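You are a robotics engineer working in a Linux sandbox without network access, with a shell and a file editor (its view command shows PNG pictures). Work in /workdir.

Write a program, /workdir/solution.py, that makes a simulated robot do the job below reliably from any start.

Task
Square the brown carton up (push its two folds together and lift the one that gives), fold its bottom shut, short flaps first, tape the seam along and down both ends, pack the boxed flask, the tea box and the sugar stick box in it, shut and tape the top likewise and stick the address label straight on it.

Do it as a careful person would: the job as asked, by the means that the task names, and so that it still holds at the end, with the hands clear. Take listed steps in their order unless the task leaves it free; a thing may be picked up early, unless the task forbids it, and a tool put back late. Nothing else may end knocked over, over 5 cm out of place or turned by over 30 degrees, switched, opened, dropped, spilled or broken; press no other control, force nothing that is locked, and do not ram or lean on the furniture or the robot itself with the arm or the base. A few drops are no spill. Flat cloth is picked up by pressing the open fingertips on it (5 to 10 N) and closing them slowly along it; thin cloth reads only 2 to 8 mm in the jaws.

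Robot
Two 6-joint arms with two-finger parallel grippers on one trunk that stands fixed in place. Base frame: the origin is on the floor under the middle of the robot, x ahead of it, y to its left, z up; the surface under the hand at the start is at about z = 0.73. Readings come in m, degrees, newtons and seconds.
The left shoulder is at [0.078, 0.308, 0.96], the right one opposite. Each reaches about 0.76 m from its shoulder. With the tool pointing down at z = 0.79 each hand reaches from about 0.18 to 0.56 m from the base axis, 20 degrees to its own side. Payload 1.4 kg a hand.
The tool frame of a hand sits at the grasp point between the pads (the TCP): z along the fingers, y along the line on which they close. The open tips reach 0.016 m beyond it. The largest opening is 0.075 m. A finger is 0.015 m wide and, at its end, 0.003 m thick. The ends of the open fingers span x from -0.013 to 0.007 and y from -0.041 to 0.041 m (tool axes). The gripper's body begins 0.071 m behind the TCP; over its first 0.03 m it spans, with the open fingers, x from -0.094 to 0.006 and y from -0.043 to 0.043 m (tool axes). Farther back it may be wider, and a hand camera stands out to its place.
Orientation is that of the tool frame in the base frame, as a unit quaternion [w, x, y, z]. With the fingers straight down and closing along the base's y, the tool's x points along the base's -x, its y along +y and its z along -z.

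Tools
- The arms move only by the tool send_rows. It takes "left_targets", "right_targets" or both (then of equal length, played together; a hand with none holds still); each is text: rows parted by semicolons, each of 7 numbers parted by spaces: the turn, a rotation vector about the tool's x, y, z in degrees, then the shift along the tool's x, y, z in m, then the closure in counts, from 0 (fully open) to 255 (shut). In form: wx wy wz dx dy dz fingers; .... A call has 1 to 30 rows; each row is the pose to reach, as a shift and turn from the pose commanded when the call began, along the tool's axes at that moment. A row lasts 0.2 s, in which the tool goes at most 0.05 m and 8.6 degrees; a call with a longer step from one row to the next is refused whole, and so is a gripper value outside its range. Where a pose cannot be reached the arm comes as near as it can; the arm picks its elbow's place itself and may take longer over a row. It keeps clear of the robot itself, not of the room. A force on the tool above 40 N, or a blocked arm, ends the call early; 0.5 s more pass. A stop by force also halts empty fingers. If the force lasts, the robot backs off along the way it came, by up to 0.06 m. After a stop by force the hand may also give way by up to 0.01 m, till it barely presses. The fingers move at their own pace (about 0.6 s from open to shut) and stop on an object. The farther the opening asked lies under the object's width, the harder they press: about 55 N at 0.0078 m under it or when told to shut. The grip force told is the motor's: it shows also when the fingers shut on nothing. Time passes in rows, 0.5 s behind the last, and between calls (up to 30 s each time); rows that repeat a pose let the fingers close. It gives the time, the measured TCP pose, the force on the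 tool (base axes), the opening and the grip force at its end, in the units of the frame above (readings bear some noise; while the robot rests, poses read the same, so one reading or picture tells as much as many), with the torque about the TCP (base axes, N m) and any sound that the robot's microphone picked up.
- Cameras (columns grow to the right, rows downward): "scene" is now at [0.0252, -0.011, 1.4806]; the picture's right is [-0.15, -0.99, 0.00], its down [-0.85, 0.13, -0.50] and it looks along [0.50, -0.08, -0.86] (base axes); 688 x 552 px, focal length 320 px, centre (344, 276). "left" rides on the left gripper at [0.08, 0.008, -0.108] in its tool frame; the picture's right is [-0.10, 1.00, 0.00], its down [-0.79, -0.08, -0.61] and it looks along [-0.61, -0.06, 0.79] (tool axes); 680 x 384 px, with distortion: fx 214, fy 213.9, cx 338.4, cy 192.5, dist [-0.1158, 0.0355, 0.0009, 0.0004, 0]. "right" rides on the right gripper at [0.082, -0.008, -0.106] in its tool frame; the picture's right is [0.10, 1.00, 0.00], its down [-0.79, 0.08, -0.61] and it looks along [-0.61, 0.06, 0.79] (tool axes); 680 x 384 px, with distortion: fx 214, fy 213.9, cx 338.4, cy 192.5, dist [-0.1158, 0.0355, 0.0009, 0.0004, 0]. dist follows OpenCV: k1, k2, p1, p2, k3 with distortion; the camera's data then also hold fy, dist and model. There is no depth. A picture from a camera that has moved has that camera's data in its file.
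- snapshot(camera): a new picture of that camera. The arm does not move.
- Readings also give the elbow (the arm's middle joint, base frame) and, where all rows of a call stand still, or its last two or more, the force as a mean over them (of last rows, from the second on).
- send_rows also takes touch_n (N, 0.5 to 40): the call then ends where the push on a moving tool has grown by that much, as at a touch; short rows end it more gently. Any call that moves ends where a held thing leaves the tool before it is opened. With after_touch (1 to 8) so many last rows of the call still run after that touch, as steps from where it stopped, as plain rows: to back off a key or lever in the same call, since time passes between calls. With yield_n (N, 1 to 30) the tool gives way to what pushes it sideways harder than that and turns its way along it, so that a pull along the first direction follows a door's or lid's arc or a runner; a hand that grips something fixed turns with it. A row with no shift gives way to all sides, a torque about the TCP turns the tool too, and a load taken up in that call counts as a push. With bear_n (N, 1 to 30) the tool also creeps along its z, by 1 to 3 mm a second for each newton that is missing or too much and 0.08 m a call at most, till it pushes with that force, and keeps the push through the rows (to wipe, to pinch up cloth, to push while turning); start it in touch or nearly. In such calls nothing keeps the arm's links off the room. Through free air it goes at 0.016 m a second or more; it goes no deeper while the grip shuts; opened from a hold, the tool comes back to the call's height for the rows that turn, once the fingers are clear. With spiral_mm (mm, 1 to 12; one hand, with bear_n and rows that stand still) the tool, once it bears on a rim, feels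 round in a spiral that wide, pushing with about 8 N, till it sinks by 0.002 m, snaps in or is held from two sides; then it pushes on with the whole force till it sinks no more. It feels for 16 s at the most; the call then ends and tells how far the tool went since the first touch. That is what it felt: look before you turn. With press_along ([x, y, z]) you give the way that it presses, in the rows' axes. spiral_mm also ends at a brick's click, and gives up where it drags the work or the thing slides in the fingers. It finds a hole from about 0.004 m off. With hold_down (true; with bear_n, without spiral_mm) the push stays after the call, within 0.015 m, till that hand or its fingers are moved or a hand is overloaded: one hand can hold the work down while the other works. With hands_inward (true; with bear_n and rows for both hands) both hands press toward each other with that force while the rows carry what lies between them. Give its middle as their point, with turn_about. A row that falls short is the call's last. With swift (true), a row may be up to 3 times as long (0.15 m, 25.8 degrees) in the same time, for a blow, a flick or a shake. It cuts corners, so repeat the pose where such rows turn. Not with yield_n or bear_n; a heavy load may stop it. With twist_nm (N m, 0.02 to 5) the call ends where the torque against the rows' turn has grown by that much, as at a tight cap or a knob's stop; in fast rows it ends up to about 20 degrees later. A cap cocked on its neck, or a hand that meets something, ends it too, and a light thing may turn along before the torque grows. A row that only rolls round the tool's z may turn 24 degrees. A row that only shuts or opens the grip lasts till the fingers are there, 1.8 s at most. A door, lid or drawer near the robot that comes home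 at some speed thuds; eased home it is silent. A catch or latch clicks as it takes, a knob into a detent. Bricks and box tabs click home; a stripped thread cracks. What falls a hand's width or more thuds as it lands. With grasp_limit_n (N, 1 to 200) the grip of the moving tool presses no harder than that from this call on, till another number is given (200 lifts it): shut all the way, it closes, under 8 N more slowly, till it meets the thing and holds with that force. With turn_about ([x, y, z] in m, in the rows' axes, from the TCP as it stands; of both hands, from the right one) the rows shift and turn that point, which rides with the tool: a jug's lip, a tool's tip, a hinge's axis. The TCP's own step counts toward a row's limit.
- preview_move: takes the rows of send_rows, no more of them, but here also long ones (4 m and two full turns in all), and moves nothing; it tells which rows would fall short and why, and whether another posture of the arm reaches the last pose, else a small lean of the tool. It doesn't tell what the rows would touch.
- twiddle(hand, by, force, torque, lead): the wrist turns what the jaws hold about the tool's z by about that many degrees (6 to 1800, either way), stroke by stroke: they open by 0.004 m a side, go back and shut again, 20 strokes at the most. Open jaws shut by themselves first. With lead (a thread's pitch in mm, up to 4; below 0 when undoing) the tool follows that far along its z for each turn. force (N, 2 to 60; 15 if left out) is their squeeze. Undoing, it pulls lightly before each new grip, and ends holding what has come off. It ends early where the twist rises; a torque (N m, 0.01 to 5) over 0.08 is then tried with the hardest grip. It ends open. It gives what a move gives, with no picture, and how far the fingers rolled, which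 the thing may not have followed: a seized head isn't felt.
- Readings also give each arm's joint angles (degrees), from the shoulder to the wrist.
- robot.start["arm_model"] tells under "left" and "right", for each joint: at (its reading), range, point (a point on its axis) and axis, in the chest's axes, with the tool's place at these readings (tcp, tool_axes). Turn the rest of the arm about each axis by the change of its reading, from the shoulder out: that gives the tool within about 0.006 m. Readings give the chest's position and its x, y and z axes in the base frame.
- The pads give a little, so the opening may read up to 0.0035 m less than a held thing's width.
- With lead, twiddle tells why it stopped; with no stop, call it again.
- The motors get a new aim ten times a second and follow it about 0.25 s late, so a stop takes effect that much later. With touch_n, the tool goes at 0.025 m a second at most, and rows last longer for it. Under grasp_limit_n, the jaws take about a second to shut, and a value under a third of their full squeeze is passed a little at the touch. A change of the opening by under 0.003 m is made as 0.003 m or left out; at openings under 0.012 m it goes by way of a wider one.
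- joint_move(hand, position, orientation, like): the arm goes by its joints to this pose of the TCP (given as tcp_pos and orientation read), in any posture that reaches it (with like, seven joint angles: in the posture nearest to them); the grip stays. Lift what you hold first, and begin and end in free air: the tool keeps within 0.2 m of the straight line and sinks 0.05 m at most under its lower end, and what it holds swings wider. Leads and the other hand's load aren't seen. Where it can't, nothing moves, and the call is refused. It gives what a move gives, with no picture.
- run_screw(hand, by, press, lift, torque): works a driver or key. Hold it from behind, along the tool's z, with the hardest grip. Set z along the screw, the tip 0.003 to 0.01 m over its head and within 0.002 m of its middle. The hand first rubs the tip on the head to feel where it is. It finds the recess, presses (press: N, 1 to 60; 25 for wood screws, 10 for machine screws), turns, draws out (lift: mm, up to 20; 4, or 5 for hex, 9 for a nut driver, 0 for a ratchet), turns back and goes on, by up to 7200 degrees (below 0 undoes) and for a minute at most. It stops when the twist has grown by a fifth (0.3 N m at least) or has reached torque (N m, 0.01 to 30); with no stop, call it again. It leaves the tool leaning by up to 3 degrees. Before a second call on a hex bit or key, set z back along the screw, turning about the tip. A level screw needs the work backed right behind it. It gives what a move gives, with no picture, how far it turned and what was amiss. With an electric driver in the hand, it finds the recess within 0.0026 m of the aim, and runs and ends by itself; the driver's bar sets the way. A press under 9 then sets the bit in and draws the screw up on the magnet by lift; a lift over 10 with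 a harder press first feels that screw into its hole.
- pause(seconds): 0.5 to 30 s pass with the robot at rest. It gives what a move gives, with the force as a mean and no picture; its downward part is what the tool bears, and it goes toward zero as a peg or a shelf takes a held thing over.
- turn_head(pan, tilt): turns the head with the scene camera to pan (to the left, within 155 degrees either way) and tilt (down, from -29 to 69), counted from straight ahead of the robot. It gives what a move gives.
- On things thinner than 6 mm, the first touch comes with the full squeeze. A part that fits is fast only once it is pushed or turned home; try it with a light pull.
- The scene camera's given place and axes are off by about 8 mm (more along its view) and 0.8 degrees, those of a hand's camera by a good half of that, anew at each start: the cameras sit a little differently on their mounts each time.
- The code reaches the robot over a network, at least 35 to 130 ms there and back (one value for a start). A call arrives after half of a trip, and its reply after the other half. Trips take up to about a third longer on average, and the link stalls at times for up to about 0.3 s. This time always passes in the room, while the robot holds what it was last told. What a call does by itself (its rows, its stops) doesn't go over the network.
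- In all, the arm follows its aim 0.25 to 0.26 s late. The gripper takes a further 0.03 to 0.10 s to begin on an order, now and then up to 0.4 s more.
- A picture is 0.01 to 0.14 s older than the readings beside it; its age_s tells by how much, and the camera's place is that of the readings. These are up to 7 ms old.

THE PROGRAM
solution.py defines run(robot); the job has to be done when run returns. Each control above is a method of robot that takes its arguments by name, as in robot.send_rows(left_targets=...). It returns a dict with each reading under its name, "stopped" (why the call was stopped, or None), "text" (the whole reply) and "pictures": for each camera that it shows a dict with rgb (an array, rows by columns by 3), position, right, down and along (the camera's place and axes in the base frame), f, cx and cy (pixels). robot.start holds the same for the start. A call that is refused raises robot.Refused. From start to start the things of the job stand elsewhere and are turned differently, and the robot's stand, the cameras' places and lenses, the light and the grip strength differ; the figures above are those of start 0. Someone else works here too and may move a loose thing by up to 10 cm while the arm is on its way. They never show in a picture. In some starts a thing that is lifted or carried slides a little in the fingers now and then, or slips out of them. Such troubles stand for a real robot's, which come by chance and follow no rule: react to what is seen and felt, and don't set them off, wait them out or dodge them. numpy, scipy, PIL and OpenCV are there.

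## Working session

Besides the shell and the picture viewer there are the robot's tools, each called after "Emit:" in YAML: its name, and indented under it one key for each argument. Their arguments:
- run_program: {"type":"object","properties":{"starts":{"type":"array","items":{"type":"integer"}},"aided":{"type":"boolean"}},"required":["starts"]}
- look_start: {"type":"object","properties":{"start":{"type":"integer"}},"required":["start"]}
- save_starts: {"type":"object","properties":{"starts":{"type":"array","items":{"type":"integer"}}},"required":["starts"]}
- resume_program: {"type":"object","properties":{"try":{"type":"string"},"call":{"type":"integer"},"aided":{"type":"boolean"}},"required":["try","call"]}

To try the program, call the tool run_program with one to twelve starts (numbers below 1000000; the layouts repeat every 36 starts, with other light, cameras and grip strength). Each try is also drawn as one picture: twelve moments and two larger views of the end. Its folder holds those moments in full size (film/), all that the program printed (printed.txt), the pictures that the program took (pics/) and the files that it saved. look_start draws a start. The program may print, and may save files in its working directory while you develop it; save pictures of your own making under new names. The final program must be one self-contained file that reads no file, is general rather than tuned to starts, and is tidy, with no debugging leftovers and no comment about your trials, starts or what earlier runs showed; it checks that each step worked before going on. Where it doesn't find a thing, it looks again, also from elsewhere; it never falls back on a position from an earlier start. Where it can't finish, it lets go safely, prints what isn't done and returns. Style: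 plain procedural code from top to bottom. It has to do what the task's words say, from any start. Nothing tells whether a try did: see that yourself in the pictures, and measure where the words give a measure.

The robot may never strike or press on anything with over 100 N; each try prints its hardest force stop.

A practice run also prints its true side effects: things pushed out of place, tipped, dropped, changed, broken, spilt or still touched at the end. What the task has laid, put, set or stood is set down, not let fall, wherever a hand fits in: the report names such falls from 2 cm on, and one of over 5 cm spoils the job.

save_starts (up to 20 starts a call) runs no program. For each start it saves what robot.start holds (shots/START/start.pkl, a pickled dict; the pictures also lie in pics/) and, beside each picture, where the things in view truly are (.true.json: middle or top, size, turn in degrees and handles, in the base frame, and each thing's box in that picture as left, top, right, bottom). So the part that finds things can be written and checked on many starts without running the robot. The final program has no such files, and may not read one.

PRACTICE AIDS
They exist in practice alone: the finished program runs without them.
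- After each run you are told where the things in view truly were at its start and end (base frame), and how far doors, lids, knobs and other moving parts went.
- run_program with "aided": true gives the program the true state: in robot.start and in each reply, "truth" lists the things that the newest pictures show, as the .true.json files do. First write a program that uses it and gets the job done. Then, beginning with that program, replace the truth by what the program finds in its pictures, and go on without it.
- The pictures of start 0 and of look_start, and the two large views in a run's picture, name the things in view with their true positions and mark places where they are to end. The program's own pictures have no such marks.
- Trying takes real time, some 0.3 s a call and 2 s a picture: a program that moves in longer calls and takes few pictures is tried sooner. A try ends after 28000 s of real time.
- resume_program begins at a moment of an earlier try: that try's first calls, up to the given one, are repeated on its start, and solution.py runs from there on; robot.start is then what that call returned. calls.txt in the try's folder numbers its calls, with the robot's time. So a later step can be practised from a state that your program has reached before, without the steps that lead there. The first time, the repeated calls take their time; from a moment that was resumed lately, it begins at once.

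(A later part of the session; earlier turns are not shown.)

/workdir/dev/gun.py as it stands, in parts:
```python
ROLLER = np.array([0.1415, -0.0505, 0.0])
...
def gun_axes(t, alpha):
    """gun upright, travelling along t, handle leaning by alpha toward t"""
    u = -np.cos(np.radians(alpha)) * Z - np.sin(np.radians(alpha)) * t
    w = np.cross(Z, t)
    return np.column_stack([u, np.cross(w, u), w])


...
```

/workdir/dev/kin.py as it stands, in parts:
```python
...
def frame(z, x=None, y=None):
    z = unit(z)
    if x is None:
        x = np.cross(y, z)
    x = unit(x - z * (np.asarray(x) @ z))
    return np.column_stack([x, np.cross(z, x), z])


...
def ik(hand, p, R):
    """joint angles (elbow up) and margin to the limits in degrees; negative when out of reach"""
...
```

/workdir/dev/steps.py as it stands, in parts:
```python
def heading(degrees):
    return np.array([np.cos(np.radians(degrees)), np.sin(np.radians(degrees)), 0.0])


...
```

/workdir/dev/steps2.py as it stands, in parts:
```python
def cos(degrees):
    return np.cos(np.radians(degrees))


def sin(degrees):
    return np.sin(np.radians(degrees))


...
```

```bash
cd /workdir/dev; cat kin.py motion.py dbg.py
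```

```text
import numpy as np
from scipy.spatial.transform import Rotation as Rot
np.set_printoptions(precision=4, suppress=True, linewidth=160)

SIDE = {"left": 1.0, "right": -1.0}
LIMITS = np.array([[-148, 173], [-88, 118], [2, 175], [-88, 88], [2, 178], [-118, 118]], float)
X, Y, Z = np.eye(3)


def unit(v):
    v = np.asarray(v, float)
    return v / np.linalg.norm(v)


def turn(axis, degrees):
    return Rot.from_rotvec(unit(axis) * np.radians(degrees)).as_matrix()


def frame(z, x=None, y=None):
    z = unit(z)
    if x is None:
        x = np.cross(y, z)
    x = unit(x - z * (np.asarray(x) @ z))
    return np.column_stack([x, np.cross(z, x), z])


def quat_matrix(q):
    return Rot.from_quat([q[1], q[2], q[3], q[0]]).as_matrix()


def matrix_quat(m):
    x, y, z, w = Rot.from_matrix(m).as_quat()
    return [float(w), float(x), float(y), float(z)]


def fk(hand, q):
    """points: shoulder, elbow, wrist pitch, wrist centre, tcp; and the tool axes"""
    s = -SIDE[hand]
    r1 = turn(Z, s * q[0])
    p1 = np.array([0.06, 0.3 * SIDE[hand], 0.96]) + r1 @ [0.02, 0, 0]
    r2 = r1 @ turn(Y, q[1])
    p2 = p1 + r2 @ [0, 0, 0.264]
    r3 = r2 @ turn(Y, q[2] - 90)
    p3 = p2 + r3 @ [0.245, 0, 0.06]
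    r4 = r3 @ turn(Y, q[3] - 90)
    p4 = p3 + r4 @ [0, 0, -0.074]
    r6 = r4 @ turn(X, -s * (q[4] - 90)) @ turn(Z, -s * q[5])
    return [p1, p2, p3, p4, p4 + r6 @ [-0.044, 0, -0.1663]], r6 @ np.diag([-1.0, 1, -1])


def ik(hand, p, R):
    """joint angles (elbow up) and margin to the limits in degrees; negative when out of reach"""
    s = -SIDE[hand]
    w = p - R @ [0.044, 0, 0.1663] - np.array([0.06, 0.3 * SIDE[hand], 0.96])
    yaw = np.degrees(np.arctan2(w[1], w[0]))
    r1 = turn(Z, yaw)
    local = r1.T @ R @ np.diag([-1.0, 1, -1])
    z = -local[:, 2]
    pitch = np.arctan2(-z[2], z[0])
    if pitch < -np.pi / 2:
        pitch += 2 * np.pi
    side = np.degrees(np.arcsin(np.clip(z[1], -1, 1)))
    a = np.hypot(w[0], w[1]) - 0.02 - 0.074 * np.cos(pitch)
    b = w[2] + 0.074 * np.sin(pitch)
    d, l1, l2 = np.hypot(a, b), 0.264, np.hypot(0.245, 0.06)
    c = np.clip((l1 * l1 + d * d - l2 * l2) / (2 * l1 * d), -1, 1)
    e = np.clip((d * d - l1 * l1 - l2 * l2) / (2 * l1 * l2), -1, 1)
    q2 = 90 - np.degrees(np.arctan2(b, a) + np.arccos(c))
    q3 = np.degrees(np.arccos(e) + np.arctan2(0.06, 0.245))
    q4 = np.degrees(pitch) - q2 - q3 + 90
    rest = (turn(Y, np.degrees(pitch) - 90) @ turn(X, side)).T @ local
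    q = np.array([s * yaw, q2, q3, q4, 90 - s * side, -s * np.degrees(np.arctan2(rest[1, 0], rest[0, 0]))])
    margin = min((q - LIMITS[:, 0]).min(), (LIMITS[:, 1] - q).min(), (l1 + l2 - d) * 1000)
    return q, margin


STIFFNESS = np.array([80.0, 80, 80, 10, 10, 10])


def jacobian(hand, q):
    (p1, p2, p3, p4, tcp), R = fk(hand, q)
    s = -SIDE[hand]
    across = turn(Z, s * q[0]) @ Y
    ahead = turn(Z, s * q[0]) @ turn(Y, q[1] + q[2] + q[3] - 180) @ X
    joints = [(np.array([0.06, 0.3 * SIDE[hand], 0.96]), s * Z), (p1, across), (p2, across), (p3, across),
              (p4, -s * ahead), (p4, s * R[:, 2])]
    return np.array([np.r_[np.cross(a, tcp - p), a] for p, a in joints]).T


def leaning(hand, p, R, push, at=None, load=None):
    """The pose to command so that the soft arm stands at (p, R) while it exerts `push` at the point `at`
    and carries `load` = (weight, point)."""
    q = ik(hand, p, R)[0]
    wrench = np.r_[push, np.cross(at - p, push) if at is not None else np.zeros(3)]
    if load:
        wrench = wrench + np.r_[load[0] * Z, np.cross(load[1] - p, load[0] * Z)]
    points, axes = fk(hand, q + np.degrees(jacobian(hand, q).T @ wrench / STIFFNESS))
    return points[-1], axes

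STATE = {}
LOG = []
HANDS = ("left", "right")


class Trouble(Exception):
    pass


def tool(yaw, pitch, roll=0.0):
    return turn(Z, yaw) @ turn(Y, pitch - 90) @ np.diag([-1.0, 1, -1]) @ turn(Z, roll)


def begin(robot):
    STATE.update(robot=robot, last=robot.start, aim={}, grip={})
    for hand in HANDS:
        STATE["aim"][hand] = pose(hand)
        STATE["grip"][hand] = 0 if robot.start[hand + "_opening"] > 0.072 else 255


def pose(hand):
    last = STATE["last"]
    return np.array(last[hand + "_tcp_pos"]), quat_matrix(last[hand + "_orientation"])


def force(hand):
    return np.array(STATE["last"][hand + "_wrist_force"])


def opening(hand):
    return STATE["last"][hand + "_opening"]


def counts(width):
    return int(round(np.clip(255 * (1 - width / 0.075), 0, 255)))


def rotvec(m):
    return np.degrees(Rot.from_matrix(m).as_rotvec())


def jump(hand, p, R):
    STATE["last"] = STATE["robot"].joint_move(hand=hand, position=[float(v) for v in p], orientation=matrix_quat(R))
    STATE["aim"][hand] = (np.array(p, float), R)


def follow(paths, speed=0.2, spin=40.0, **options):
    """paths: for each hand a list of (position, axes[, grip]); lists are played together."""
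    rows = {hand: [] for hand in paths}
    now = {hand: STATE["aim"][hand] + (STATE["grip"][hand],) for hand in paths}
    for k in range(max(len(path) for path in paths.values())):
        goal, n = {}, 1
        for hand, path in paths.items():
            way = path[min(k, len(path) - 1)]
            goal[hand] = (np.asarray(way[0], float), way[1], way[2] if len(way) > 2 else now[hand][2])
            far = np.linalg.norm(goal[hand][0] - now[hand][0]) / (0.2 * speed)
            wide = np.linalg.norm(rotvec(now[hand][1].T @ way[1])) / (0.2 * spin)
            n = max(n, int(np.ceil(max(far, wide) - 1e-6)))
        for hand in paths:
            (p0, R0, _), (p1, R1, grip) = now[hand], goal[hand]
            w = Rot.from_matrix(R0.T @ R1).as_rotvec()
            for i in range(1, n + 1):
                rows[hand].append((p0 + (p1 - p0) * i / n, R0 @ Rot.from_rotvec(w * i / n).as_matrix(), grip))
        now = goal
    total = len(rows[next(iter(rows))])
    for hand in rows:
        worst = min((ik(hand, p, R)[1], i) for i, (p, R, _) in enumerate(rows[hand]))
        if worst[0] < 0:
            print("REACH", hand, worst, total, rows[hand][worst[1]][0], ik(hand, *rows[hand][worst[1]][:2])[0])
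    size = int(np.ceil(total / np.ceil(total / 30)))
    for first in range(0, total, size):
        texts = {}
        for hand in rows:
            p0, R0 = STATE["aim"][hand]
            texts[hand + "_targets"] = "; ".join(
                "%.3f %.3f %.3f %.5f %.5f %.5f %d" % (*rotvec(R0.T @ R), *(R0.T @ (p - p0)), grip)
                for p, R, grip in rows[hand][first:first + size])
        reply = STATE["last"] = STATE["robot"].send_rows(**texts, **options)
        for hand in rows:
            p, R, STATE["grip"][hand] = rows[hand][first:first + size][-1]
            STATE["aim"][hand] = pose(hand) if reply["stopped"] else (p, R)
        LOG.append(({k: v for k, v in reply.items() if k not in ("pictures", "truth", "text")}, dict(STATE["aim"])))
        if reply["stopped"]:
            print("STOP", reply["stopped"])
            return reply["stopped"]
    return None


def move(hand, *path, **options):
    return follow({hand: list(path)}, **options)


def set_grip(hand, grip, **options):
    p, R = STATE["aim"][hand]
    return move(hand, (p, R, grip), **options)

MOCK = globals().get("MOCK", False)

def rep(tag, hands=HANDS):
    s = "%s t=%.1f" % (tag, STATE["last"]["time_s"])
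    for h in hands:
        p, R = pose(h); pa, Ra = STATE["aim"][h]
        s += " | %s p=%s e=%s r=%s F=%s o=%.4f" % (h[0], p.round(3).tolist(), ((p - pa) * 1000).round().astype(int).tolist(), rotvec(R @ Ra.T).round(1).tolist(), force(h).round().astype(int).tolist(), opening(h))
    print(s.replace(", ", ","))


TRUTH = {}
SHOTS = []


def truth(camera="scene", show=True):
    r = STATE["robot"].snapshot(camera=camera)
    seen = {t["name"].replace("brown carton ", ""): t for t in r.get("truth", [])}
    TRUTH.update(seen)
    SHOTS.append((camera, {k: v for k, v in STATE["last"].items() if k not in ("pictures", "truth", "text")}, seen))
    if show:
        s = "  ".join("%s=%d" % ("".join(w[0] for w in n.split()[:2]) if "back" not in n else "k" + n.split()[1][0], t["now"]) for n, t in sorted(seen.items()) if "now" in t)
        c = seen.get("brown carton")
        s = " ".join(w for w in s.split() if not w.endswith("=0") and w[:2] not in ("kw", "rw")) if "lw" in s else s
        print("   T:", s, (c["centre"], c["yaw"], c["tilt"]) if c else "")
    return r["pictures"][camera]


def run(robot):
    begin(robot)
    for t in robot.start.get("truth", []):
        TRUTH[t["name"].replace("brown carton ", "")] = t
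    try:
        main(robot)
    finally:
        dump()


def park():
    for hand in HANDS:
        s = SIDE[hand]
        jump(hand, [0.2, 0.58 * s, 1.02], tool(60 * s, 75))


def dump():
    import pickle
    pickle.dump((LOG, SHOTS), open("log.pkl", "wb"))


def offset(hand):
    """joint lag: commanded minus measured"""
    return ik(hand, *STATE["aim"][hand])[0] - ik(hand, *pose(hand))[0]


def with_lag(hand, p, R, lag):
    points, axes = fk(hand, ik(hand, p, R)[0] + lag)
    return points[-1], axes
```

```bash
cd /workdir/dev; cat steps.py gun.py steps2.py steps3.py steps4.py ex16.py build.sh mock.py
```

```text
def heading(degrees):
    return np.array([np.cos(np.radians(degrees)), np.sin(np.radians(degrees)), 0.0])


def shift_item(name, x, y, yaw):
    t = TRUTH[name]
    c = np.array(t["centre"]); length, width, height = t["size"]
    c[2] = 0.73 + max(0.022, height - 0.02)
    goal = np.array([x, y, c[2]])
    best = max((min(ik("left", c, tool(a, 90 - b))[1], ik("left", c + 0.08 * Z, tool(a, 90 - b))[1], ik("left", goal + 0.08 * Z, tool(yaw, 90 - b))[1], 15) - 0.1 * abs(b - 10), a, b)
               for a in (t["yaw"], t["yaw"] + 180) for b in range(-10, 50, 5))
    R, Rg = tool(best[1], 90 - best[2]), tool(yaw, 90 - best[2])
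    jump("left", c + 0.08 * Z, R)
    move("left", (c + 0.04 * Z, R, counts(width + 0.02)), (c, R), speed=0.1)
    move("left", (c, R, 255), grasp_limit_n=12)
    rep("grip " + name, ["left"])
    move("left", (c + 0.075 * Z, R), (goal + 0.075 * Z, Rg)); rep("carry", ["left"])
    move("left", (goal - 0.002 * Z, Rg), speed=0.08)
    move("left", (goal, Rg, counts(width + 0.02)))
    move("left", (goal + 0.08 * Z, Rg))


def drag(x, y, yaw):
    c = TRUTH["brown carton"]
    a = c["yaw"] + 90
    p = np.array(c["centre"]) - 0.04 * heading(a + 90); p[2] = 0.744 + 0.015
    g = np.array([x, y, p[2]]) - 0.04 * heading(yaw + 90)
    R, Rg = tool(a, 75), tool(yaw, 75)
    jump("right", p + 0.06 * Z, R)
    move("right", (p + 0.01 * Z, R, 0), leaning("right", p, R, -5 * Z), speed=0.08); rep("press", ["right"])
    d = unit(g - p)
    move("right", leaning("right", g, Rg, -5 * Z + 2.5 * d), speed=0.08, spin=20); rep("dragged", ["right"])
    move("right", (pose("right")[0] + 0.08 * Z, Rg))


def square(top=118):
    c = TRUTH["brown carton"]
    u = turn(Z, c["yaw"] + 90) @ X; v = np.cross(Z, u)
    fl = np.array(c["centre"]) + 0.12 * v; fl[2] = 0.73
    fr = fl - 0.41 * v
    down = turn(v, -20) @ frame(-Z, x=-u)
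    RL = turn(u, -47) @ down; RR = turn(u, 45) @ down
    tipl = np.array([0, 0, 0.016]); tipr = np.array([0, -0.039, 0.016])
    pl = fl + 0.018 * v - RL @ tipl
    pr = fr - 0.02 * v - RR @ tipr
    jump("left", pl + 0.1 * Z, RL); jump("right", pr + 0.1 * Z, RR)
    follow({"left": [(pl + 0.02 * Z, RL, 255)], "right": [(pr + 0.02 * Z, RR, 0)]}, grasp_limit_n=200)
    follow({"left": [(pl - 0.006 * Z, RL)], "right": [(pr - 0.006 * Z, RR)]}, speed=0.03); rep("touch"); print(pl, pr)
    pl[2] = pose("left")[0][2]; pr[2] = pose("right")[0][2]
    follow({"left": [leaning("left", pl - 0.018 * v, RL, -4 * v - 2 * Z)], "right": [leaning("right", pr + 0.02 * v, RR, 4 * v - 1 * Z)]}, speed=0.04); rep("push"); truth()
    pl = pose("left")[0]; pr = pose("right")[0]
    def fold(a):
        return 0.17 * ((1 - np.cos(np.radians(a))) * v + np.sin(np.radians(a)) * Z)
    lift = 0.41 * ((1 - np.cos(np.radians(15))) * v + np.sin(np.radians(15)) * Z)
    d = unit(0.41 * v - lift)
    for f in (4, 7, 10, 13):
        follow({"left": [leaning("left", pl, RL, -f * v - 2 * Z)], "right": [leaning("right", pr + lift, RR, f * d + 0.7 * Z)]}, speed=0.06); rep("f %d" % f); truth()
    for a in (55, 75, 90, 105, top):
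        d = unit(0.41 * v - fold(a))
        follow({"left": [leaning("left", pl, RL, -3 * v - 2 * Z)], "right": [leaning("right", pr + fold(a), RR, 3.5 * d)]}, speed=0.06); rep("arc %d" % a); truth()
    p = pose("right")[0]
    move("right", (p - 0.06 * v + 0.01 * Z, RR), (p - 0.16 * v + 0.04 * Z, RR), speed=0.06); truth()
    move("left", (pl + 0.04 * v + 0.02 * Z, RL), (pl + 0.1 * v + 0.12 * Z, RL)); truth()



ROLLER = np.array([0.1415, -0.0505, 0.0])
GRASP = np.array([-0.05, -0.018, -0.003])


def gun_axes(t, alpha):
    """gun upright, travelling along t, handle leaning by alpha toward t"""
    u = -np.cos(np.radians(alpha)) * Z - np.sin(np.radians(alpha)) * t
    w = np.cross(Z, t)
    return np.column_stack([u, np.cross(w, u), w])


def look(hand, eye, target, up=None):
    best = None
    along = unit(np.asarray(target) - np.asarray(eye))
    local = frame([-0.61, -0.06 * SIDE[hand], 0.79], y=[-0.1 * SIDE[hand], 1, 0])
    for roll in range(0, 360, 10):
        R = frame(along, x=[0.01, 0.02, -1]) @ turn(Z, roll) @ local.T
        p = np.asarray(eye) - R @ [0.08, 0.008 * SIDE[hand], -0.107]
        m = min(ik(hand, p, R)[1], 15) + 100 * p[2]
        if ik(hand, p, R)[1] > 0 and (best is None or m > best[0]):
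            best = (m, p, R)
    jump(hand, best[1], best[2])




def look2(hand, eye, target, local=(-0.85, 0, 0.5)):
    best = None
    along = unit(np.asarray(target) - np.asarray(eye))
    local = frame(local, y=[0, 1, 0])
    for roll in range(0, 360, 10):
        R = frame(along, x=[0.01, 0.02, -1]) @ turn(Z, roll) @ local.T
        p = np.asarray(eye) - R @ [0.08, 0.008 * SIDE[hand], -0.107]
        m = min(ik(hand, p, R)[1], 15) + 100 * p[1]
        if ik(hand, p, R)[1] > 0 and (best is None or m > best[0]):
            best = (m, p, R)
    jump(hand, best[1], best[2])




def cos(degrees):
    return np.cos(np.radians(degrees))


def sin(degrees):
    return np.sin(np.radians(degrees))


def square2(top=145):
    c = TRUTH["brown carton"]
    u = turn(Z, c["yaw"] + 90) @ X; v = np.cross(Z, u)
    fl = np.array(c["centre"]) + 0.12 * v; fl[2] = 0.73
    fr = fl - 0.41 * v
    RL = turn(u, -47) @ turn(v, -20) @ frame(-Z, x=-u)
    pl = fl + 0.018 * v - RL @ [0, 0, 0.016]
    spot = np.array([0, 0.007, 0.006])
    def axes(lean):
        return turn(u, -lean) @ turn(v, -np.interp(lean, [20, 40], [8, 22])) @ frame(-Z, x=-u)
    def right(length, tilt, lean, push):
        C = A + length * (-cos(tilt) * v + sin(tilt) * Z)
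        return leaning("right", C - axes(lean) @ spot, axes(lean), push, C)
    def along(tilt):
        return cos(tilt) * v - sin(tilt) * Z
    RR = axes(-15)
    pr = fr - 0.02 * v - RR @ [0, 0, 0.016]
    jump("left", pl + 0.1 * Z, RL); jump("right", pr + 0.1 * Z, RR)
    follow({"left": [(pl + 0.02 * Z, RL, 255)], "right": [(pr + 0.02 * Z, RR, 255)]}, grasp_limit_n=200)
    follow({"left": [(pl - 0.006 * Z, RL)], "right": [(pr - 0.004 * Z, RR)]}, speed=0.03); rep("touch")
    pl[2] = pose("left")[0][2]; pr[2] = pose("right")[0][2]
    follow({"left": [leaning("left", pl - 0.018 * v, RL, -4 * v - 4 * Z)], "right": [leaning("right", pr + 0.02 * v, RR, 6 * v - 1 * Z)]}, speed=0.04); rep("push")
    pl = pose("left")[0]; p, R = pose("right")
    A = p + R @ spot + 0.41 * v
    follow({"left": [leaning("left", pl, RL, -4 * v - 4 * Z)], "right": [right(0.41, t, 1.2 * t - 15, 6 * along(t) + 0.4 * Z) for t in (5, 10, 15, 20, 25, 30)]}, speed=0.1); rep("tilt", ["right"]); truth()
    for f in (12, 16, 19, 22, 25, 28, 31):
        follow({"left": [leaning("left", pl, RL, -0.3 * f * v - (3 + 0.2 * f) * Z)] * 4, "right": [right(0.41, 30, 21, f * along(30) + 0.4 * Z)] * 4}, speed=0.08)
        p, R = pose("right")
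        span = np.linalg.norm(p + R @ spot - A)
        print("f", f, round(span, 3), force("right").round())
        if span < 0.39:
            break
    def arc(a):
        x, z = 0.237 + 0.167 * cos(a), 0.167 * sin(a)
        tilt = np.degrees(np.arctan2(z, x))
        return right(np.hypot(x, z), tilt, np.interp(a, [70, 105, 125], [15, 33, 40]), 3 * along(np.interp(a, [90, 120], [tilt, 85])))
    for a in (75, 90, 105):
        follow({"left": [leaning("left", pl, RL, -2 * v - 3 * Z)], "right": [arc(a)]}, speed=0.06); truth()
    move("left", (pl + 0.06 * v + 0.03 * Z, RL), (pl + 0.2 * v + 0.15 * Z, RL)); truth()
    for a in range(115, top + 1, 10):
        move("right", arc(a), speed=0.06); truth()
    move("right", *[arc(a) for a in range(top, 80, -10)], speed=0.06); truth()
    p, R = pose("right")
    move("right", (p - 0.05 * v + 0.04 * Z, R), speed=0.06); truth()


def carton_frame():
    truth(show=False)
    c = TRUTH["brown carton"]
    return np.array(c["centre"]), c["yaw"]


def tumble(start, yaw, goal, goal_yaw, long_half, high_half, toe=45, p0=22):
    """start, goal: centre over the table; long_half: half extent away from the robot at the start"""
    def at(hand, k, gap, rise, f):
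        s = SIDE[hand]
        a = yaw + (goal_yaw - yaw) * k / 90
        v = heading(a + 90)
        R = turn(Z, a) @ turn(Y, p0 + k - 90) @ turn(X, -s * toe) @ np.diag([-1.0, 1, -1])
        c = np.array([*(np.array(start[:2]) + (np.array(goal[:2]) - start[:2]) * k / 90), 0.73 + long_half * sin(k) + high_half * cos(k) + rise])
        tip = c + s * (0.1235 + gap) * v
        return leaning(hand, tip - 0.016 * R[:, 2], R, -s * f * v + (0.4 * Z if rise > 0 else 0 * Z), tip) + (255,)
    for hand in HANDS:
        p, R, _ = at(hand, 0, 0.04, 0, 0)
        jump(hand, p + 0.1 * Z, R)
    follow({h: [at(h, 0, 0.04, 0, 0), at(h, 0, 0.01, 0, 0)] for h in HANDS}, speed=0.12)
    follow({h: [at(h, 0, 0, 0, 6)] for h in HANDS}, speed=0.05); rep("squeeze"); truth()
    follow({h: [at(h, k, 0, 0.015, 6) for k in (0, 15, 30, 45)] for h in HANDS}, speed=0.08, spin=25); truth()
    follow({h: [at(h, k, 0, 0.015, 6) for k in (60, 75, 90)] + [at(h, 90, 0, -0.004, 6)] for h in HANDS}, speed=0.08, spin=25); rep("down"); truth()
    follow({h: [at(h, 90, 0.0, 0, 0), at(h, 90, 0.04, 0, 0)] for h in HANDS}, speed=0.08); truth()


def stand(start, yaw, goal, goal_yaw, far=0.189, grip=15):
    """pinch the upper near flap of the lying carton and stand it up; start, goal: middle of the walls"""
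    foot0 = np.array([*start[:2], 0.73]) + (far - 0.052) * heading(yaw)
    foot1 = np.array([*goal[:2], 0.73]) - 0.087 * heading(goal_yaw)
    def at(k, pitch, flap, part, rise=0.0, back=0.0, width=0.0):
        a = yaw + (goal_yaw - yaw) * part
        hinge = far * (sin(k) * Z - cos(k) * X) + 0.173 * (cos(k) * Z + sin(k) * X)
        p = foot0 + (foot1 - foot0) * part + rise * Z + turn(Z, a) @ (hinge + (0.07 + back) * (sin(flap) * Z - cos(flap) * X))
        return leaning("right", p, tool(a, pitch, -90), (0.5 * Z if k > 0 else 0 * Z)) + (counts(width),)
    jump("right", *at(0, 22, 0, 0, 0.13, 0.05)[:2])
    move("right", at(0, 22, 0, 0, 0, 0.05, 0.06), at(0, 22, 0, 0, 0, 0, 0.06), speed=0.1)
    move("right", at(0, 22, 0, 0), grasp_limit_n=grip)
    move("right", at(22, 22, 22, 0, 0.004), at(40, 40, 40, 0.4, 0.012), at(55, 55, 55, 0.8, 0.012), at(68, 68, 68, 1, 0.008), speed=0.12, spin=30)
    move("right", *[at(k, 70, 70, 1, -0.002) for k in (70, 78)], speed=0.06, spin=25); truth()
    move("right", at(78, 70, 72, 1, 0, 0, 0.02), at(78, 70, 72, 1, 0, 0, 0.02), at(84, 68, 84, 1, 0, 0, 0.03), at(90, 66, 92, 1, 0, 0, 0.04), at(90, 66, 86, 1, 0, 0, 0.075),
         at(90, 56, 88, 1, 0, 0.05, 0.075), speed=0.06); truth()


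def box_frame():
    """standing carton from the truth: middle, yaw of the long walls' normal"""
    truth(show=False); truth(show=False)
    c = TRUTH["brown carton"]
    m = (np.array(TRUTH["left wall"]["centre"]) + TRUTH["right wall"]["centre"]) / 2
    return m, c["yaw"] + 90


FACES = {"back": ([-0.013, 0, 0.016], [0.707, 0, 0.707]), "front": ([0.007, 0, 0.016], [0, 0, 1]),
         "plus": ([-0.003, 0.003, 0.016], [0, -0.37, 0.93]), "minus": ([-0.003, -0.003, 0.016], [0, 0.37, 0.93])}


def fold(hand, hinge, out, axes, face, top, press=6, watch=(), first=True):
    corner, side = FACES[face]
    def at(phi, f, clear=0.0):
        R = axes(phi)
        d = R @ side
        flap = sin(phi) * out - cos(phi) * Z
        if d @ (cos(phi) * out + sin(phi) * Z) < 0:
            d = flap
        edge = hinge - 0.083 * flap + 0.003 * (cos(phi) * out + sin(phi) * Z)
        tip = edge + np.interp(phi, [45, 80], [0.03, 0.014]) * d + clear * Z
        lean = np.interp(phi, [0, 60, 90, 125], [15, 15, 0, -15])
        return leaning(hand, tip - R @ corner, R, -f * (cos(lean) * Z + sin(lean) * out), tip) + (255,)
    if first:
        jump(hand, *at(0, 0, 0.04)[:2])
    move(hand, at(0, 0, 0.04), at(0, 0), speed=0.05, grasp_limit_n=200)
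    last = 0
    for stop in tuple(watch) + (top,):
        move(hand, *[at(phi, press) for phi in np.linspace(last, stop, int((stop - last) / 12) + 2)], speed=0.05); rep(str(stop), [hand]); truth()
        last = stop
    move(hand, *([at(90, 0, 0.01)] if top > 90 else []), at(75, 0, 0.03), at(40, 0, 0.06), speed=0.08); truth()


def short_flaps(c, yaw, goal, goal_yaw, rim, lean=20, shift=-0.02):
    """c: middle; yaw: heading of the long walls' normal"""
    def at(hand, c, yaw, out, up, width, push=(0, 0), toe=0, inner=False):
        s = SIDE[hand]
        u, t = heading(yaw), s * heading(yaw + 90)
        R = turn(u, s * toe) @ tool(yaw, 90 - lean)
        tip = np.array([*c[:2], rim + up]) + (0.1218 + out) * t + shift * u
        spot = np.array([0, -s * 0.041 if inner else 0, 0.016])
        return leaning(hand, tip - R @ spot, R, push[0] * t + push[1] * Z, tip) + (counts(width),)
    def both(*ways, **options):
        return follow({h: [way(h) for way in ways] for h in HANDS}, **options)
    for h in HANDS:
        jump(h, *at(h, c, yaw, 0, 0.125, 0.06)[:2])
    both(lambda h: at(h, c, yaw, 0, 0.11, 0.06), lambda h: at(h, c, yaw, 0, 0.06, 0.06), speed=0.08)
    both(lambda h: at(h, c, yaw, 0, 0.06, 0), grasp_limit_n=15)
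    both(lambda h: at(h, goal, goal_yaw, 0, 0.062, 0, (5, 0.3)), speed=0.05); rep("pull"); truth()
    c, yaw = goal, goal_yaw
    both(lambda h: at(h, c, yaw, 0, 0.062, 0), lambda h: at(h, c, yaw, 0, 0.062, 0.04), lambda h: at(h, c, yaw, 0, 0.105, 0.04), speed=0.08); truth()
    def arc(phi, r, f=3):
        return lambda h: at(h, c, yaw, 0.004 * cos(phi) - r * sin(phi), r * cos(phi) + 0.004 * sin(phi), 0.075, (-f * cos(phi), -f * sin(phi)), inner=True)
    both(lambda h: at(h, c, yaw, 0.02, 0.105, 0.075, inner=True), lambda h: at(h, c, yaw, 0.02, 0.068, 0.075, inner=True), speed=0.1)
    both(*[arc(phi, 0.068) for phi in (0, 15, 30)], speed=0.05); rep("30"); truth()
    both(arc(45, 0.068), arc(60, 0.063), arc(75, 0.056), arc(90, 0.052), speed=0.05); rep("90"); truth()
    both(arc(115, 0.054), speed=0.05); rep("115"); truth()
    both(lambda h: at(h, c, yaw, -0.004, -0.022, 0, (0, -3)), grasp_limit_n=25); rep("pinch"); truth()
    both(lambda h: at(h, c, yaw, -0.004, -0.022, 0.06), lambda h: at(h, c, yaw, -0.004, -0.022, 0.06), lambda h: at(h, c, yaw, 0, 0.11, 0.06), speed=0.06); truth()


def main(robot):
    c, yaw = box_frame(); print(c, yaw)
    if MOCK: c, yaw = np.array([0.4, -0.133, 0]), 1
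    jump("left", [0.35, 0.2, 1.08], tool(0, 60))
    short_flaps(c, yaw, np.array([0.44, -0.11]), 0, 0.917, lean=24)
#!/bin/bash
cd /workdir/dev; cat kin.py motion.py dbg.py steps.py "$@" > ../solution.py; python -m py_compile ../solution.py
"""dry run: python mock.py runs/NNN  (kinematics only, truth frozen at that run's last snapshots)"""
import sys, pickle, runpy, numpy as np
ns = runpy.run_path("/workdir/solution.py", init_globals={"MOCK": True})
LOG, SHOTS = pickle.load(open(sys.argv[1] + '/log.pkl', 'rb'))
truth = {}
for _, last, seen in SHOTS: truth.update(seen)
class Refused(Exception): pass
class Robot:
    Refused = Refused
    def __init__(s):
        s.start = dict(last, truth=list(truth.values())); s.r = dict(s.start, stopped=None, text='', pictures={c: None for c in ('scene', 'left', 'right')})
    def joint_move(s, hand, position, orientation):
        q, m = ns['ik'](hand, np.array(position), ns['quat_matrix'](orientation))
        if m < 1: print('JUMP UNREACHABLE', hand, np.round(position, 3), q.round(), round(m, 1), 'line', sys._getframe(2).f_lineno)
        s.r = dict(s.r, **{hand + '_tcp_pos': position, hand + '_orientation': orientation}); return s.r
    def send_rows(s, left_targets=None, right_targets=None, **k):
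        for hand, t in (('left', left_targets), ('right', right_targets)):
            if t:
                row = [float(x) for x in t.split(';')[-1].split()]
                R = ns['quat_matrix'](s.r[hand + '_orientation'])
                s.r = dict(s.r, **{hand + '_tcp_pos': list(s.r[hand + '_tcp_pos'] + R @ row[3:6]), hand + '_orientation': ns['matrix_quat'](R @ ns['Rot'].from_rotvec(np.radians(row[:3])).as_matrix())})
        return s.r
    def __getattr__(s, n): return lambda **k: s.r
import io, contextlib, os
os.chdir('/tmp')
out = io.StringIO()
try:
    with contextlib.redirect_stdout(out): ns['run'](Robot())
finally:
    print('\n'.join(l for l in out.getvalue().splitlines() if 'REACH' in l)[:3000] or 'dry run ok')
```

```bash
cd /workdir/dev; sed -i 's/at(h, c, yaw, 0, 0.125, 0.06)/at(h, c, yaw, 0, 0.115, 0.06)/' steps4.py; sed -i 's/lean=24/lean=28/' ex16.py; ./build.sh gun.py steps2.py steps3.py steps4.py ex16.py; python mock.py ../runs/038_start22
```

```text
dry run ok
```

Emit:
resume_program:
  try: "034_start22"
  call: 80
  aided: true

```text
start 22: the program ran to its end; ended at 138 s after 22 calls; force stops 0; side effects: none; picture: runs/039_start22/film.png
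truly, at the start (base frame, m): brown carton middle [0.445, -0.163, 0.732], turned -85.0 degrees; boxed flask middle [0.38, 0.192, 0.757], turned -95.0 degrees; brown carton inside top [0.401, -0.167, 0.818], turned -85.0 degrees; tea box middle [0.498, 0.166, 0.751], turned -114.0 degrees; sugar stick box middle [0.627, 0.003, 0.747], turned 144.0 degrees; address label middle [0.614, 0.207, 0.805], turned -104.0 degrees; brown carton left bottom flap middle [0.353, -0.136, 0.739], turned to 0.0 degrees (shut 90.0, open 0.0); brown carton front bottom flap middle [0.352, -0.171, 0.732], turned to 0.0 degrees (shut 90.0, open 0.0); brown carton left wall middle [0.442, -0.128, 0.739], turned to 2.0 degrees (shut 90.0, open 0.0); brown carton back bottom flap middle [0.366, -0.34, 0.742], turned to 0.0 degrees (shut 90.0, open 0.0); brown carton left top flap middle [0.532, -0.12, 0.739], turned to 0.0 degrees (shut 90.0, open 0.0); brown carton back wall middle [0.459, -0.332, 0.742], turned to 178.0 degrees (shut 90.0, open 0.0); brown carton front top flap middle [0.539, -0.155, 0.732], turned to 0.0 degrees (shut 90.0, open 0.0); brown carton back top flap middle [0.553, -0.324, 0.742], turned to 0.0 degrees (shut 90.0, open 0.0)
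truly, at the end (base frame, m): brown carton middle [0.348, -0.112, 0.866], turned -89.0 degrees; boxed flask middle [0.392, 0.387, 0.757], turned 174.0 degrees; brown carton inside top [0.435, -0.11, 0.911], turned -89.0 degrees; tea box middle [0.491, 0.168, 0.751], turned -120.0 degrees; sugar stick box middle [0.491, 0.302, 0.747], turned 177.0 degrees; address label middle [0.608, 0.232, 0.805], turned -118.0 degrees; brown carton right bottom flap middle [0.439, -0.194, 0.925], turned to 74.3 degrees (shut 90.0, open 0.0); brown carton left bottom flap middle [0.432, -0.032, 0.93], turned to 67.8 degrees (shut 90.0, open 0.0); brown carton front bottom flap middle [0.347, -0.112, 0.96], turned to -1.4 degrees (shut 90.0, open 0.0); brown carton right wall middle [0.438, -0.235, 0.866], turned to 87.6 degrees (shut 90.0, open 0.0); brown carton left wall middle [0.433, 0.008, 0.866], turned to 87.6 degrees (shut 90.0, open 0.0); brown carton back bottom flap middle [0.523, -0.115, 0.96], turned to -1.4 degrees (shut 90.0, open 0.0); brown carton back wall middle [0.522, -0.115, 0.866], turned to 92.4 degrees (shut 90.0, open 0.0); brown carton right top flap middle [0.438, -0.235, 0.777], turned to -0.0 degrees (shut 90.0, open 0.0); brown carton left top flap middle [0.433, 0.008, 0.777], turned to 0.0 degrees (shut 90.0, open 0.0); brown carton front top flap middle [0.349, -0.112, 0.773], turned to 1.1 degrees (shut 90.0, open 0.0)
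truly, parts that move: brown carton left bottom flap turns from 90 (shut) to 0 (open) degrees: 0 at the start, -0.4 to 129.5 on the way, 67.8 at the end; brown carton front bottom flap turns from 90 (shut) to 0 (open) degrees: 0 at the start, -3.2 to 0.2 on the way, -1.4 at the end; brown carton left wall turns from 90 (shut) to 0 (open) degrees: 2 at the start, 2 to 87.8 on the way, 87.6 at the end; brown carton back bottom flap turns from 90 (shut) to 0 (open) degrees: 0 at the start, -3.5 to 0.2 on the way, -1.4 at the end; brown carton left top flap turns from 90 (shut) to 0 (open) degrees: 0 at the start, 0 to 0 on the way, 0 at the end; brown carton back wall turns from 90 (shut) to 0 (open) degrees: 178 at the start, 92.2 to 178 on the way, 92.4 at the end; brown carton front top flap turns from 90 (shut) to 0 (open) degrees: 0 at the start, -2.8 to 1.4 on the way, 1.1 at the end; brown carton back top flap turns from 90 (shut) to 0 (open) degrees: 0 at the start, 0 to 1.1 on the way, 1.1 at the end
[ 0.3995 -0.133   0.866 ] 1.0
pull t=121.3 | l p=[0.413,0.016,0.996] e=[3,-29,6] r=[-7.2,-1.6,0.5] F=[-1,-4,-2] o=0.0034 | r p=[0.412,-0.234,0.993] e=[2,23,0] r=[6.1,-0.6,1.3] F=[-1,4,0] o=0.0034
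   T: ft=1 lw=86 ([0.348, -0.107, 0.871], -88.0, 90)
   T: ft=1 lw=85 rb=1 ([0.348, -0.106, 0.866], -88.0, 90)
30 t=127.9 | l p=[0.412,0.027,0.999] e=[1,18,10] r=[2.1,-1.1,0.8] F=[-1,5,2] o=0.0748 | r p=[0.411,-0.249,0.997] e=[2,-18,9] r=[-3.2,-1.4,-2.0] F=[2,-4,5] o=0.0745
   T: ft=1 lb=19 lw=85 rb=17 ([0.348, -0.107, 0.866], -88.0, 90)
90 t=130.3 | l p=[0.42,-0.0,0.951] e=[15,-8,28] r=[-3.4,-5.3,0.6] F=[1,-1,7] o=0.0750 | r p=[0.42,-0.221,0.95] e=[17,4,25] r=[2.0,-5.7,-0.5] F=[-2,-1,7] o=0.0750
   T: kb=-3 fb=-3 ft=-2 lb=68 lw=86 rb=70 ([0.355, -0.108, 0.866], -89.0, 90)
115 t=131.6 | l p=[0.42,-0.0,0.921] e=[16,-18,22] r=[-4.8,-4.3,0.4] F=[-2,0,5] o=0.0750 | r p=[0.416,-0.224,0.916] e=[14,8,14] r=[2.8,-3.9,0.2] F=[2,2,5] o=0.0750
   T: kb=-1 fb=-1 lb=101 lw=87 rb=110 ([0.351, -0.11, 0.866], -89.0, 90)
pinch t=134.1 | l p=[0.416,0.0,0.912] e=[11,-12,15] r=[-3.3,-3.5,0.6] F=[-3,5,6] o=0.0272 | r p=[0.415,-0.222,0.911] e=[12,7,11] r=[1.6,-3.5,0.1] F=[-4,-1,3] o=0.0244
   T: kb=-1 fb=-1 ft=1 lb=129 lw=87 rb=140 ([0.349, -0.11, 0.866], -89.0, 90)
   T: kb=-1 fb=-1 ft=1 lb=67 lw=87 rb=74 ([0.348, -0.112, 0.866], -89.0, 90)
```

View /workdir/runs/039_start22/film.png

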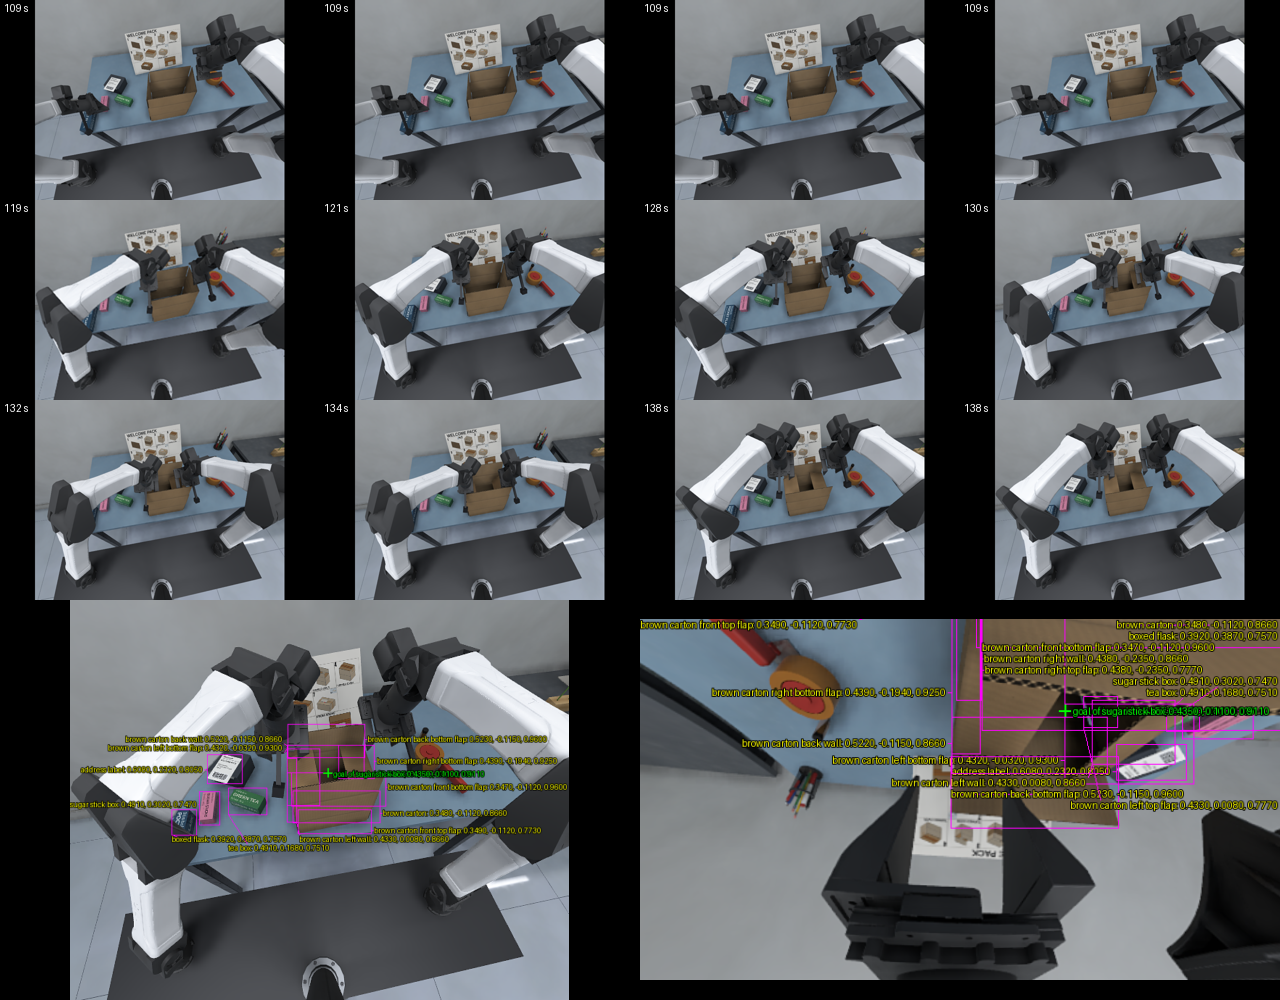

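```bash
cd /workdir; ls runs/039_start22 runs/039_start22/film runs/039_start22/pics | head -80; cat runs/039_start22/calls.txt | tail -25 | cut -c1-150
```

```text
runs/039_start22:
calls.txt
film
film.png
log.pkl
pics
printed.txt
solution.py

runs/039_start22/film:
00_109s.png
01_109s.png
02_109s.png
03_109s.png
04_119s.png
05_121s.png
06_128s.png
07_130s.png
08_132s.png
09_134s.png
10_138s.png
11_138s.png

runs/039_start22/pics:
103_scene.json
103_scene.png
104_scene.json
104_scene.png
105_scene.json
105_scene.png
113_scene.json
113_scene.png
115_scene.json
115_scene.png
118_scene.json
118_scene.png
120_scene.json
120_scene.png
122_scene.json
122_scene.png
124_scene.json
124_scene.png
126_scene.json
126_scene.png
78 108.4 s send_rows
79 108.5 s snapshot
80 108.6 s snapshot
81 108.7 s snapshot
82 108.9 s snapshot
83 110.2 s joint_move
84 111.5 s joint_move
85 112.8 s joint_move
86 114.4 s send_rows
87 119.3 s send_rows
88 121.3 s send_rows
89 121.4 s snapshot
90 123.8 s send_rows
91 123.9 s snapshot
92 125.7 s send_rows
93 127.9 s send_rows
94 128.0 s snapshot
95 130.3 s send_rows
96 130.4 s snapshot
97 131.6 s send_rows
98 131.7 s snapshot
99 134.1 s send_rows
100 134.2 s snapshot
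101 137.8 s send_rows
102 137.9 s snapshot
```

```bash
cd /workdir/dev
cat > t.py <<'E'
exec(open('kin.py').read()); exec(open('motion.py').read()); exec(open('steps.py').read()); exec(open('gun.py').read())
def hand_pose(roller, t, alpha, beta, gu):
    G = gun_axes(t, alpha)
    Rl = frame([np.sin(np.radians(beta)),0,-np.cos(np.radians(beta))], x=[1,0,0])
    return roller + G @ (np.array([gu,-0.018,0]) - ROLLER), G @ Rl
for beta in (0,15):
  for top in (0.924,0.844):
    for cx in (0.33,0.41,0.49):
      s='beta %d top %.2f cx %.2f: '%(beta,top,cx)
      for ta in (80,90,100,110,120,130,140):
        t=heading(ta); best=None
        for cy in (-0.05,-0.1,-0.15,-0.2,-0.25):
            c=np.array([cx,cy,top])
            path=[(c-0.135*t-0.06*Z,0),(c-0.135*t,0),(c-0.12*t+0.012*Z,25),(c+0.012*Z,30),(c+0.12*t+0.012*Z,35),(c+0.135*t,45),(c+0.135*t-0.06*Z,45),(c+0.135*t-0.06*Z,20)]
            m=min(ik('right',*hand_pose(r,t,a,beta,-0.05))[1] for r,a in path)
            wx=min((lambda p,R:(p-0.17*R[:,2])[0])(*hand_pose(r,t,a,beta,-0.05)) for r,a in path)
            if best is None or m>best[0]: best=(m,cy,wx)
        s+=' t%d:%3d(%.2f,%.2f)'%(ta,*best)
      print(s)
E
python t.py
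```

```text
beta 0 top 0.92 cx 0.33:  t80: 11(-0.25,0.13) t90: 15(-0.25,0.16) t100: 19(-0.25,0.12) t110: 21(-0.20,0.09) t120: 24(-0.15,0.06) t130: 29(-0.05,0.04) t140: 27(-0.05,0.03)
beta 0 top 0.92 cx 0.41:  t80: 18(-0.25,0.21) t90: 23(-0.25,0.24) t100: 29(-0.25,0.20) t110: 30(-0.15,0.17) t120: 36(-0.05,0.14) t130: 34(-0.05,0.12) t140: 30(-0.05,0.11)
beta 0 top 0.92 cx 0.49:  t80: 29(-0.25,0.29) t90: 36(-0.25,0.32) t100: 38(-0.20,0.28) t110: 41(-0.10,0.25) t120: 41(-0.05,0.22) t130: 35(-0.05,0.20) t140: 32(-0.05,0.19)
beta 0 top 0.84 cx 0.33:  t80: -2(-0.05,0.13) t90:  0(-0.25,0.16) t100:  7(-0.25,0.12) t110:  9(-0.20,0.09) t120: 10(-0.10,0.06) t130: 15(-0.05,0.04) t140:  9(-0.05,0.03)
beta 0 top 0.84 cx 0.41:  t80:  4(-0.25,0.21) t90: 12(-0.25,0.24) t100: 15(-0.20,0.20) t110: 19(-0.05,0.17) t120: 21(-0.05,0.14) t130: 15(-0.05,0.12) t140:  8(-0.05,0.11)
beta 0 top 0.84 cx 0.49:  t80: 19(-0.25,0.29) t90: 21(-0.25,0.32) t100: 22(-0.20,0.28) t110: 24(-0.05,0.25) t120: 26(-0.05,0.22) t130: 18(-0.05,0.20) t140: 11(-0.05,0.19)
beta 15 top 0.92 cx 0.33:  t80:  9(-0.25,0.14) t90: 11(-0.25,0.17) t100: 13(-0.25,0.12) t110: 15(-0.25,0.08) t120: 18(-0.05,0.05) t130: 23(-0.05,0.03) t140: 28(-0.05,0.01)
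beta 15 top 0.92 cx 0.41:  t80: 14(-0.25,0.22) t90: 19(-0.25,0.25) t100: 23(-0.25,0.20) t110: 28(-0.25,0.16) t120: 31(-0.20,0.13) t130: 35(-0.15,0.11) t140: 41(-0.05,0.09)
beta 15 top 0.92 cx 0.49:  t80: 21(-0.25,0.30) t90: 27(-0.25,0.33) t100: 33(-0.25,0.28) t110: 40(-0.25,0.24) t120: 42(-0.20,0.21) t130: 46(-0.10,0.19) t140: 43(-0.05,0.17)
beta 15 top 0.84 cx 0.33:  t80:  9(-0.25,0.14) t90: 11(-0.25,0.17) t100: 13(-0.25,0.12) t110: 15(-0.25,0.08) t120: 18(-0.05,0.05) t130: 23(-0.05,0.03) t140: 28(-0.05,0.01)
beta 15 top 0.84 cx 0.41:  t80: 14(-0.25,0.22) t90: 19(-0.25,0.25) t100: 23(-0.25,0.20) t110: 26(-0.20,0.16) t120: 29(-0.15,0.13) t130: 34(-0.05,0.11) t140: 32(-0.05,0.09)
beta 15 top 0.84 cx 0.49:  t80: 21(-0.25,0.30) t90: 27(-0.25,0.33) t100: 33(-0.25,0.28) t110: 37(-0.20,0.24) t120: 40(-0.15,0.21) t130: 44(-0.05,0.19) t140: 38(-0.05,0.17)
```

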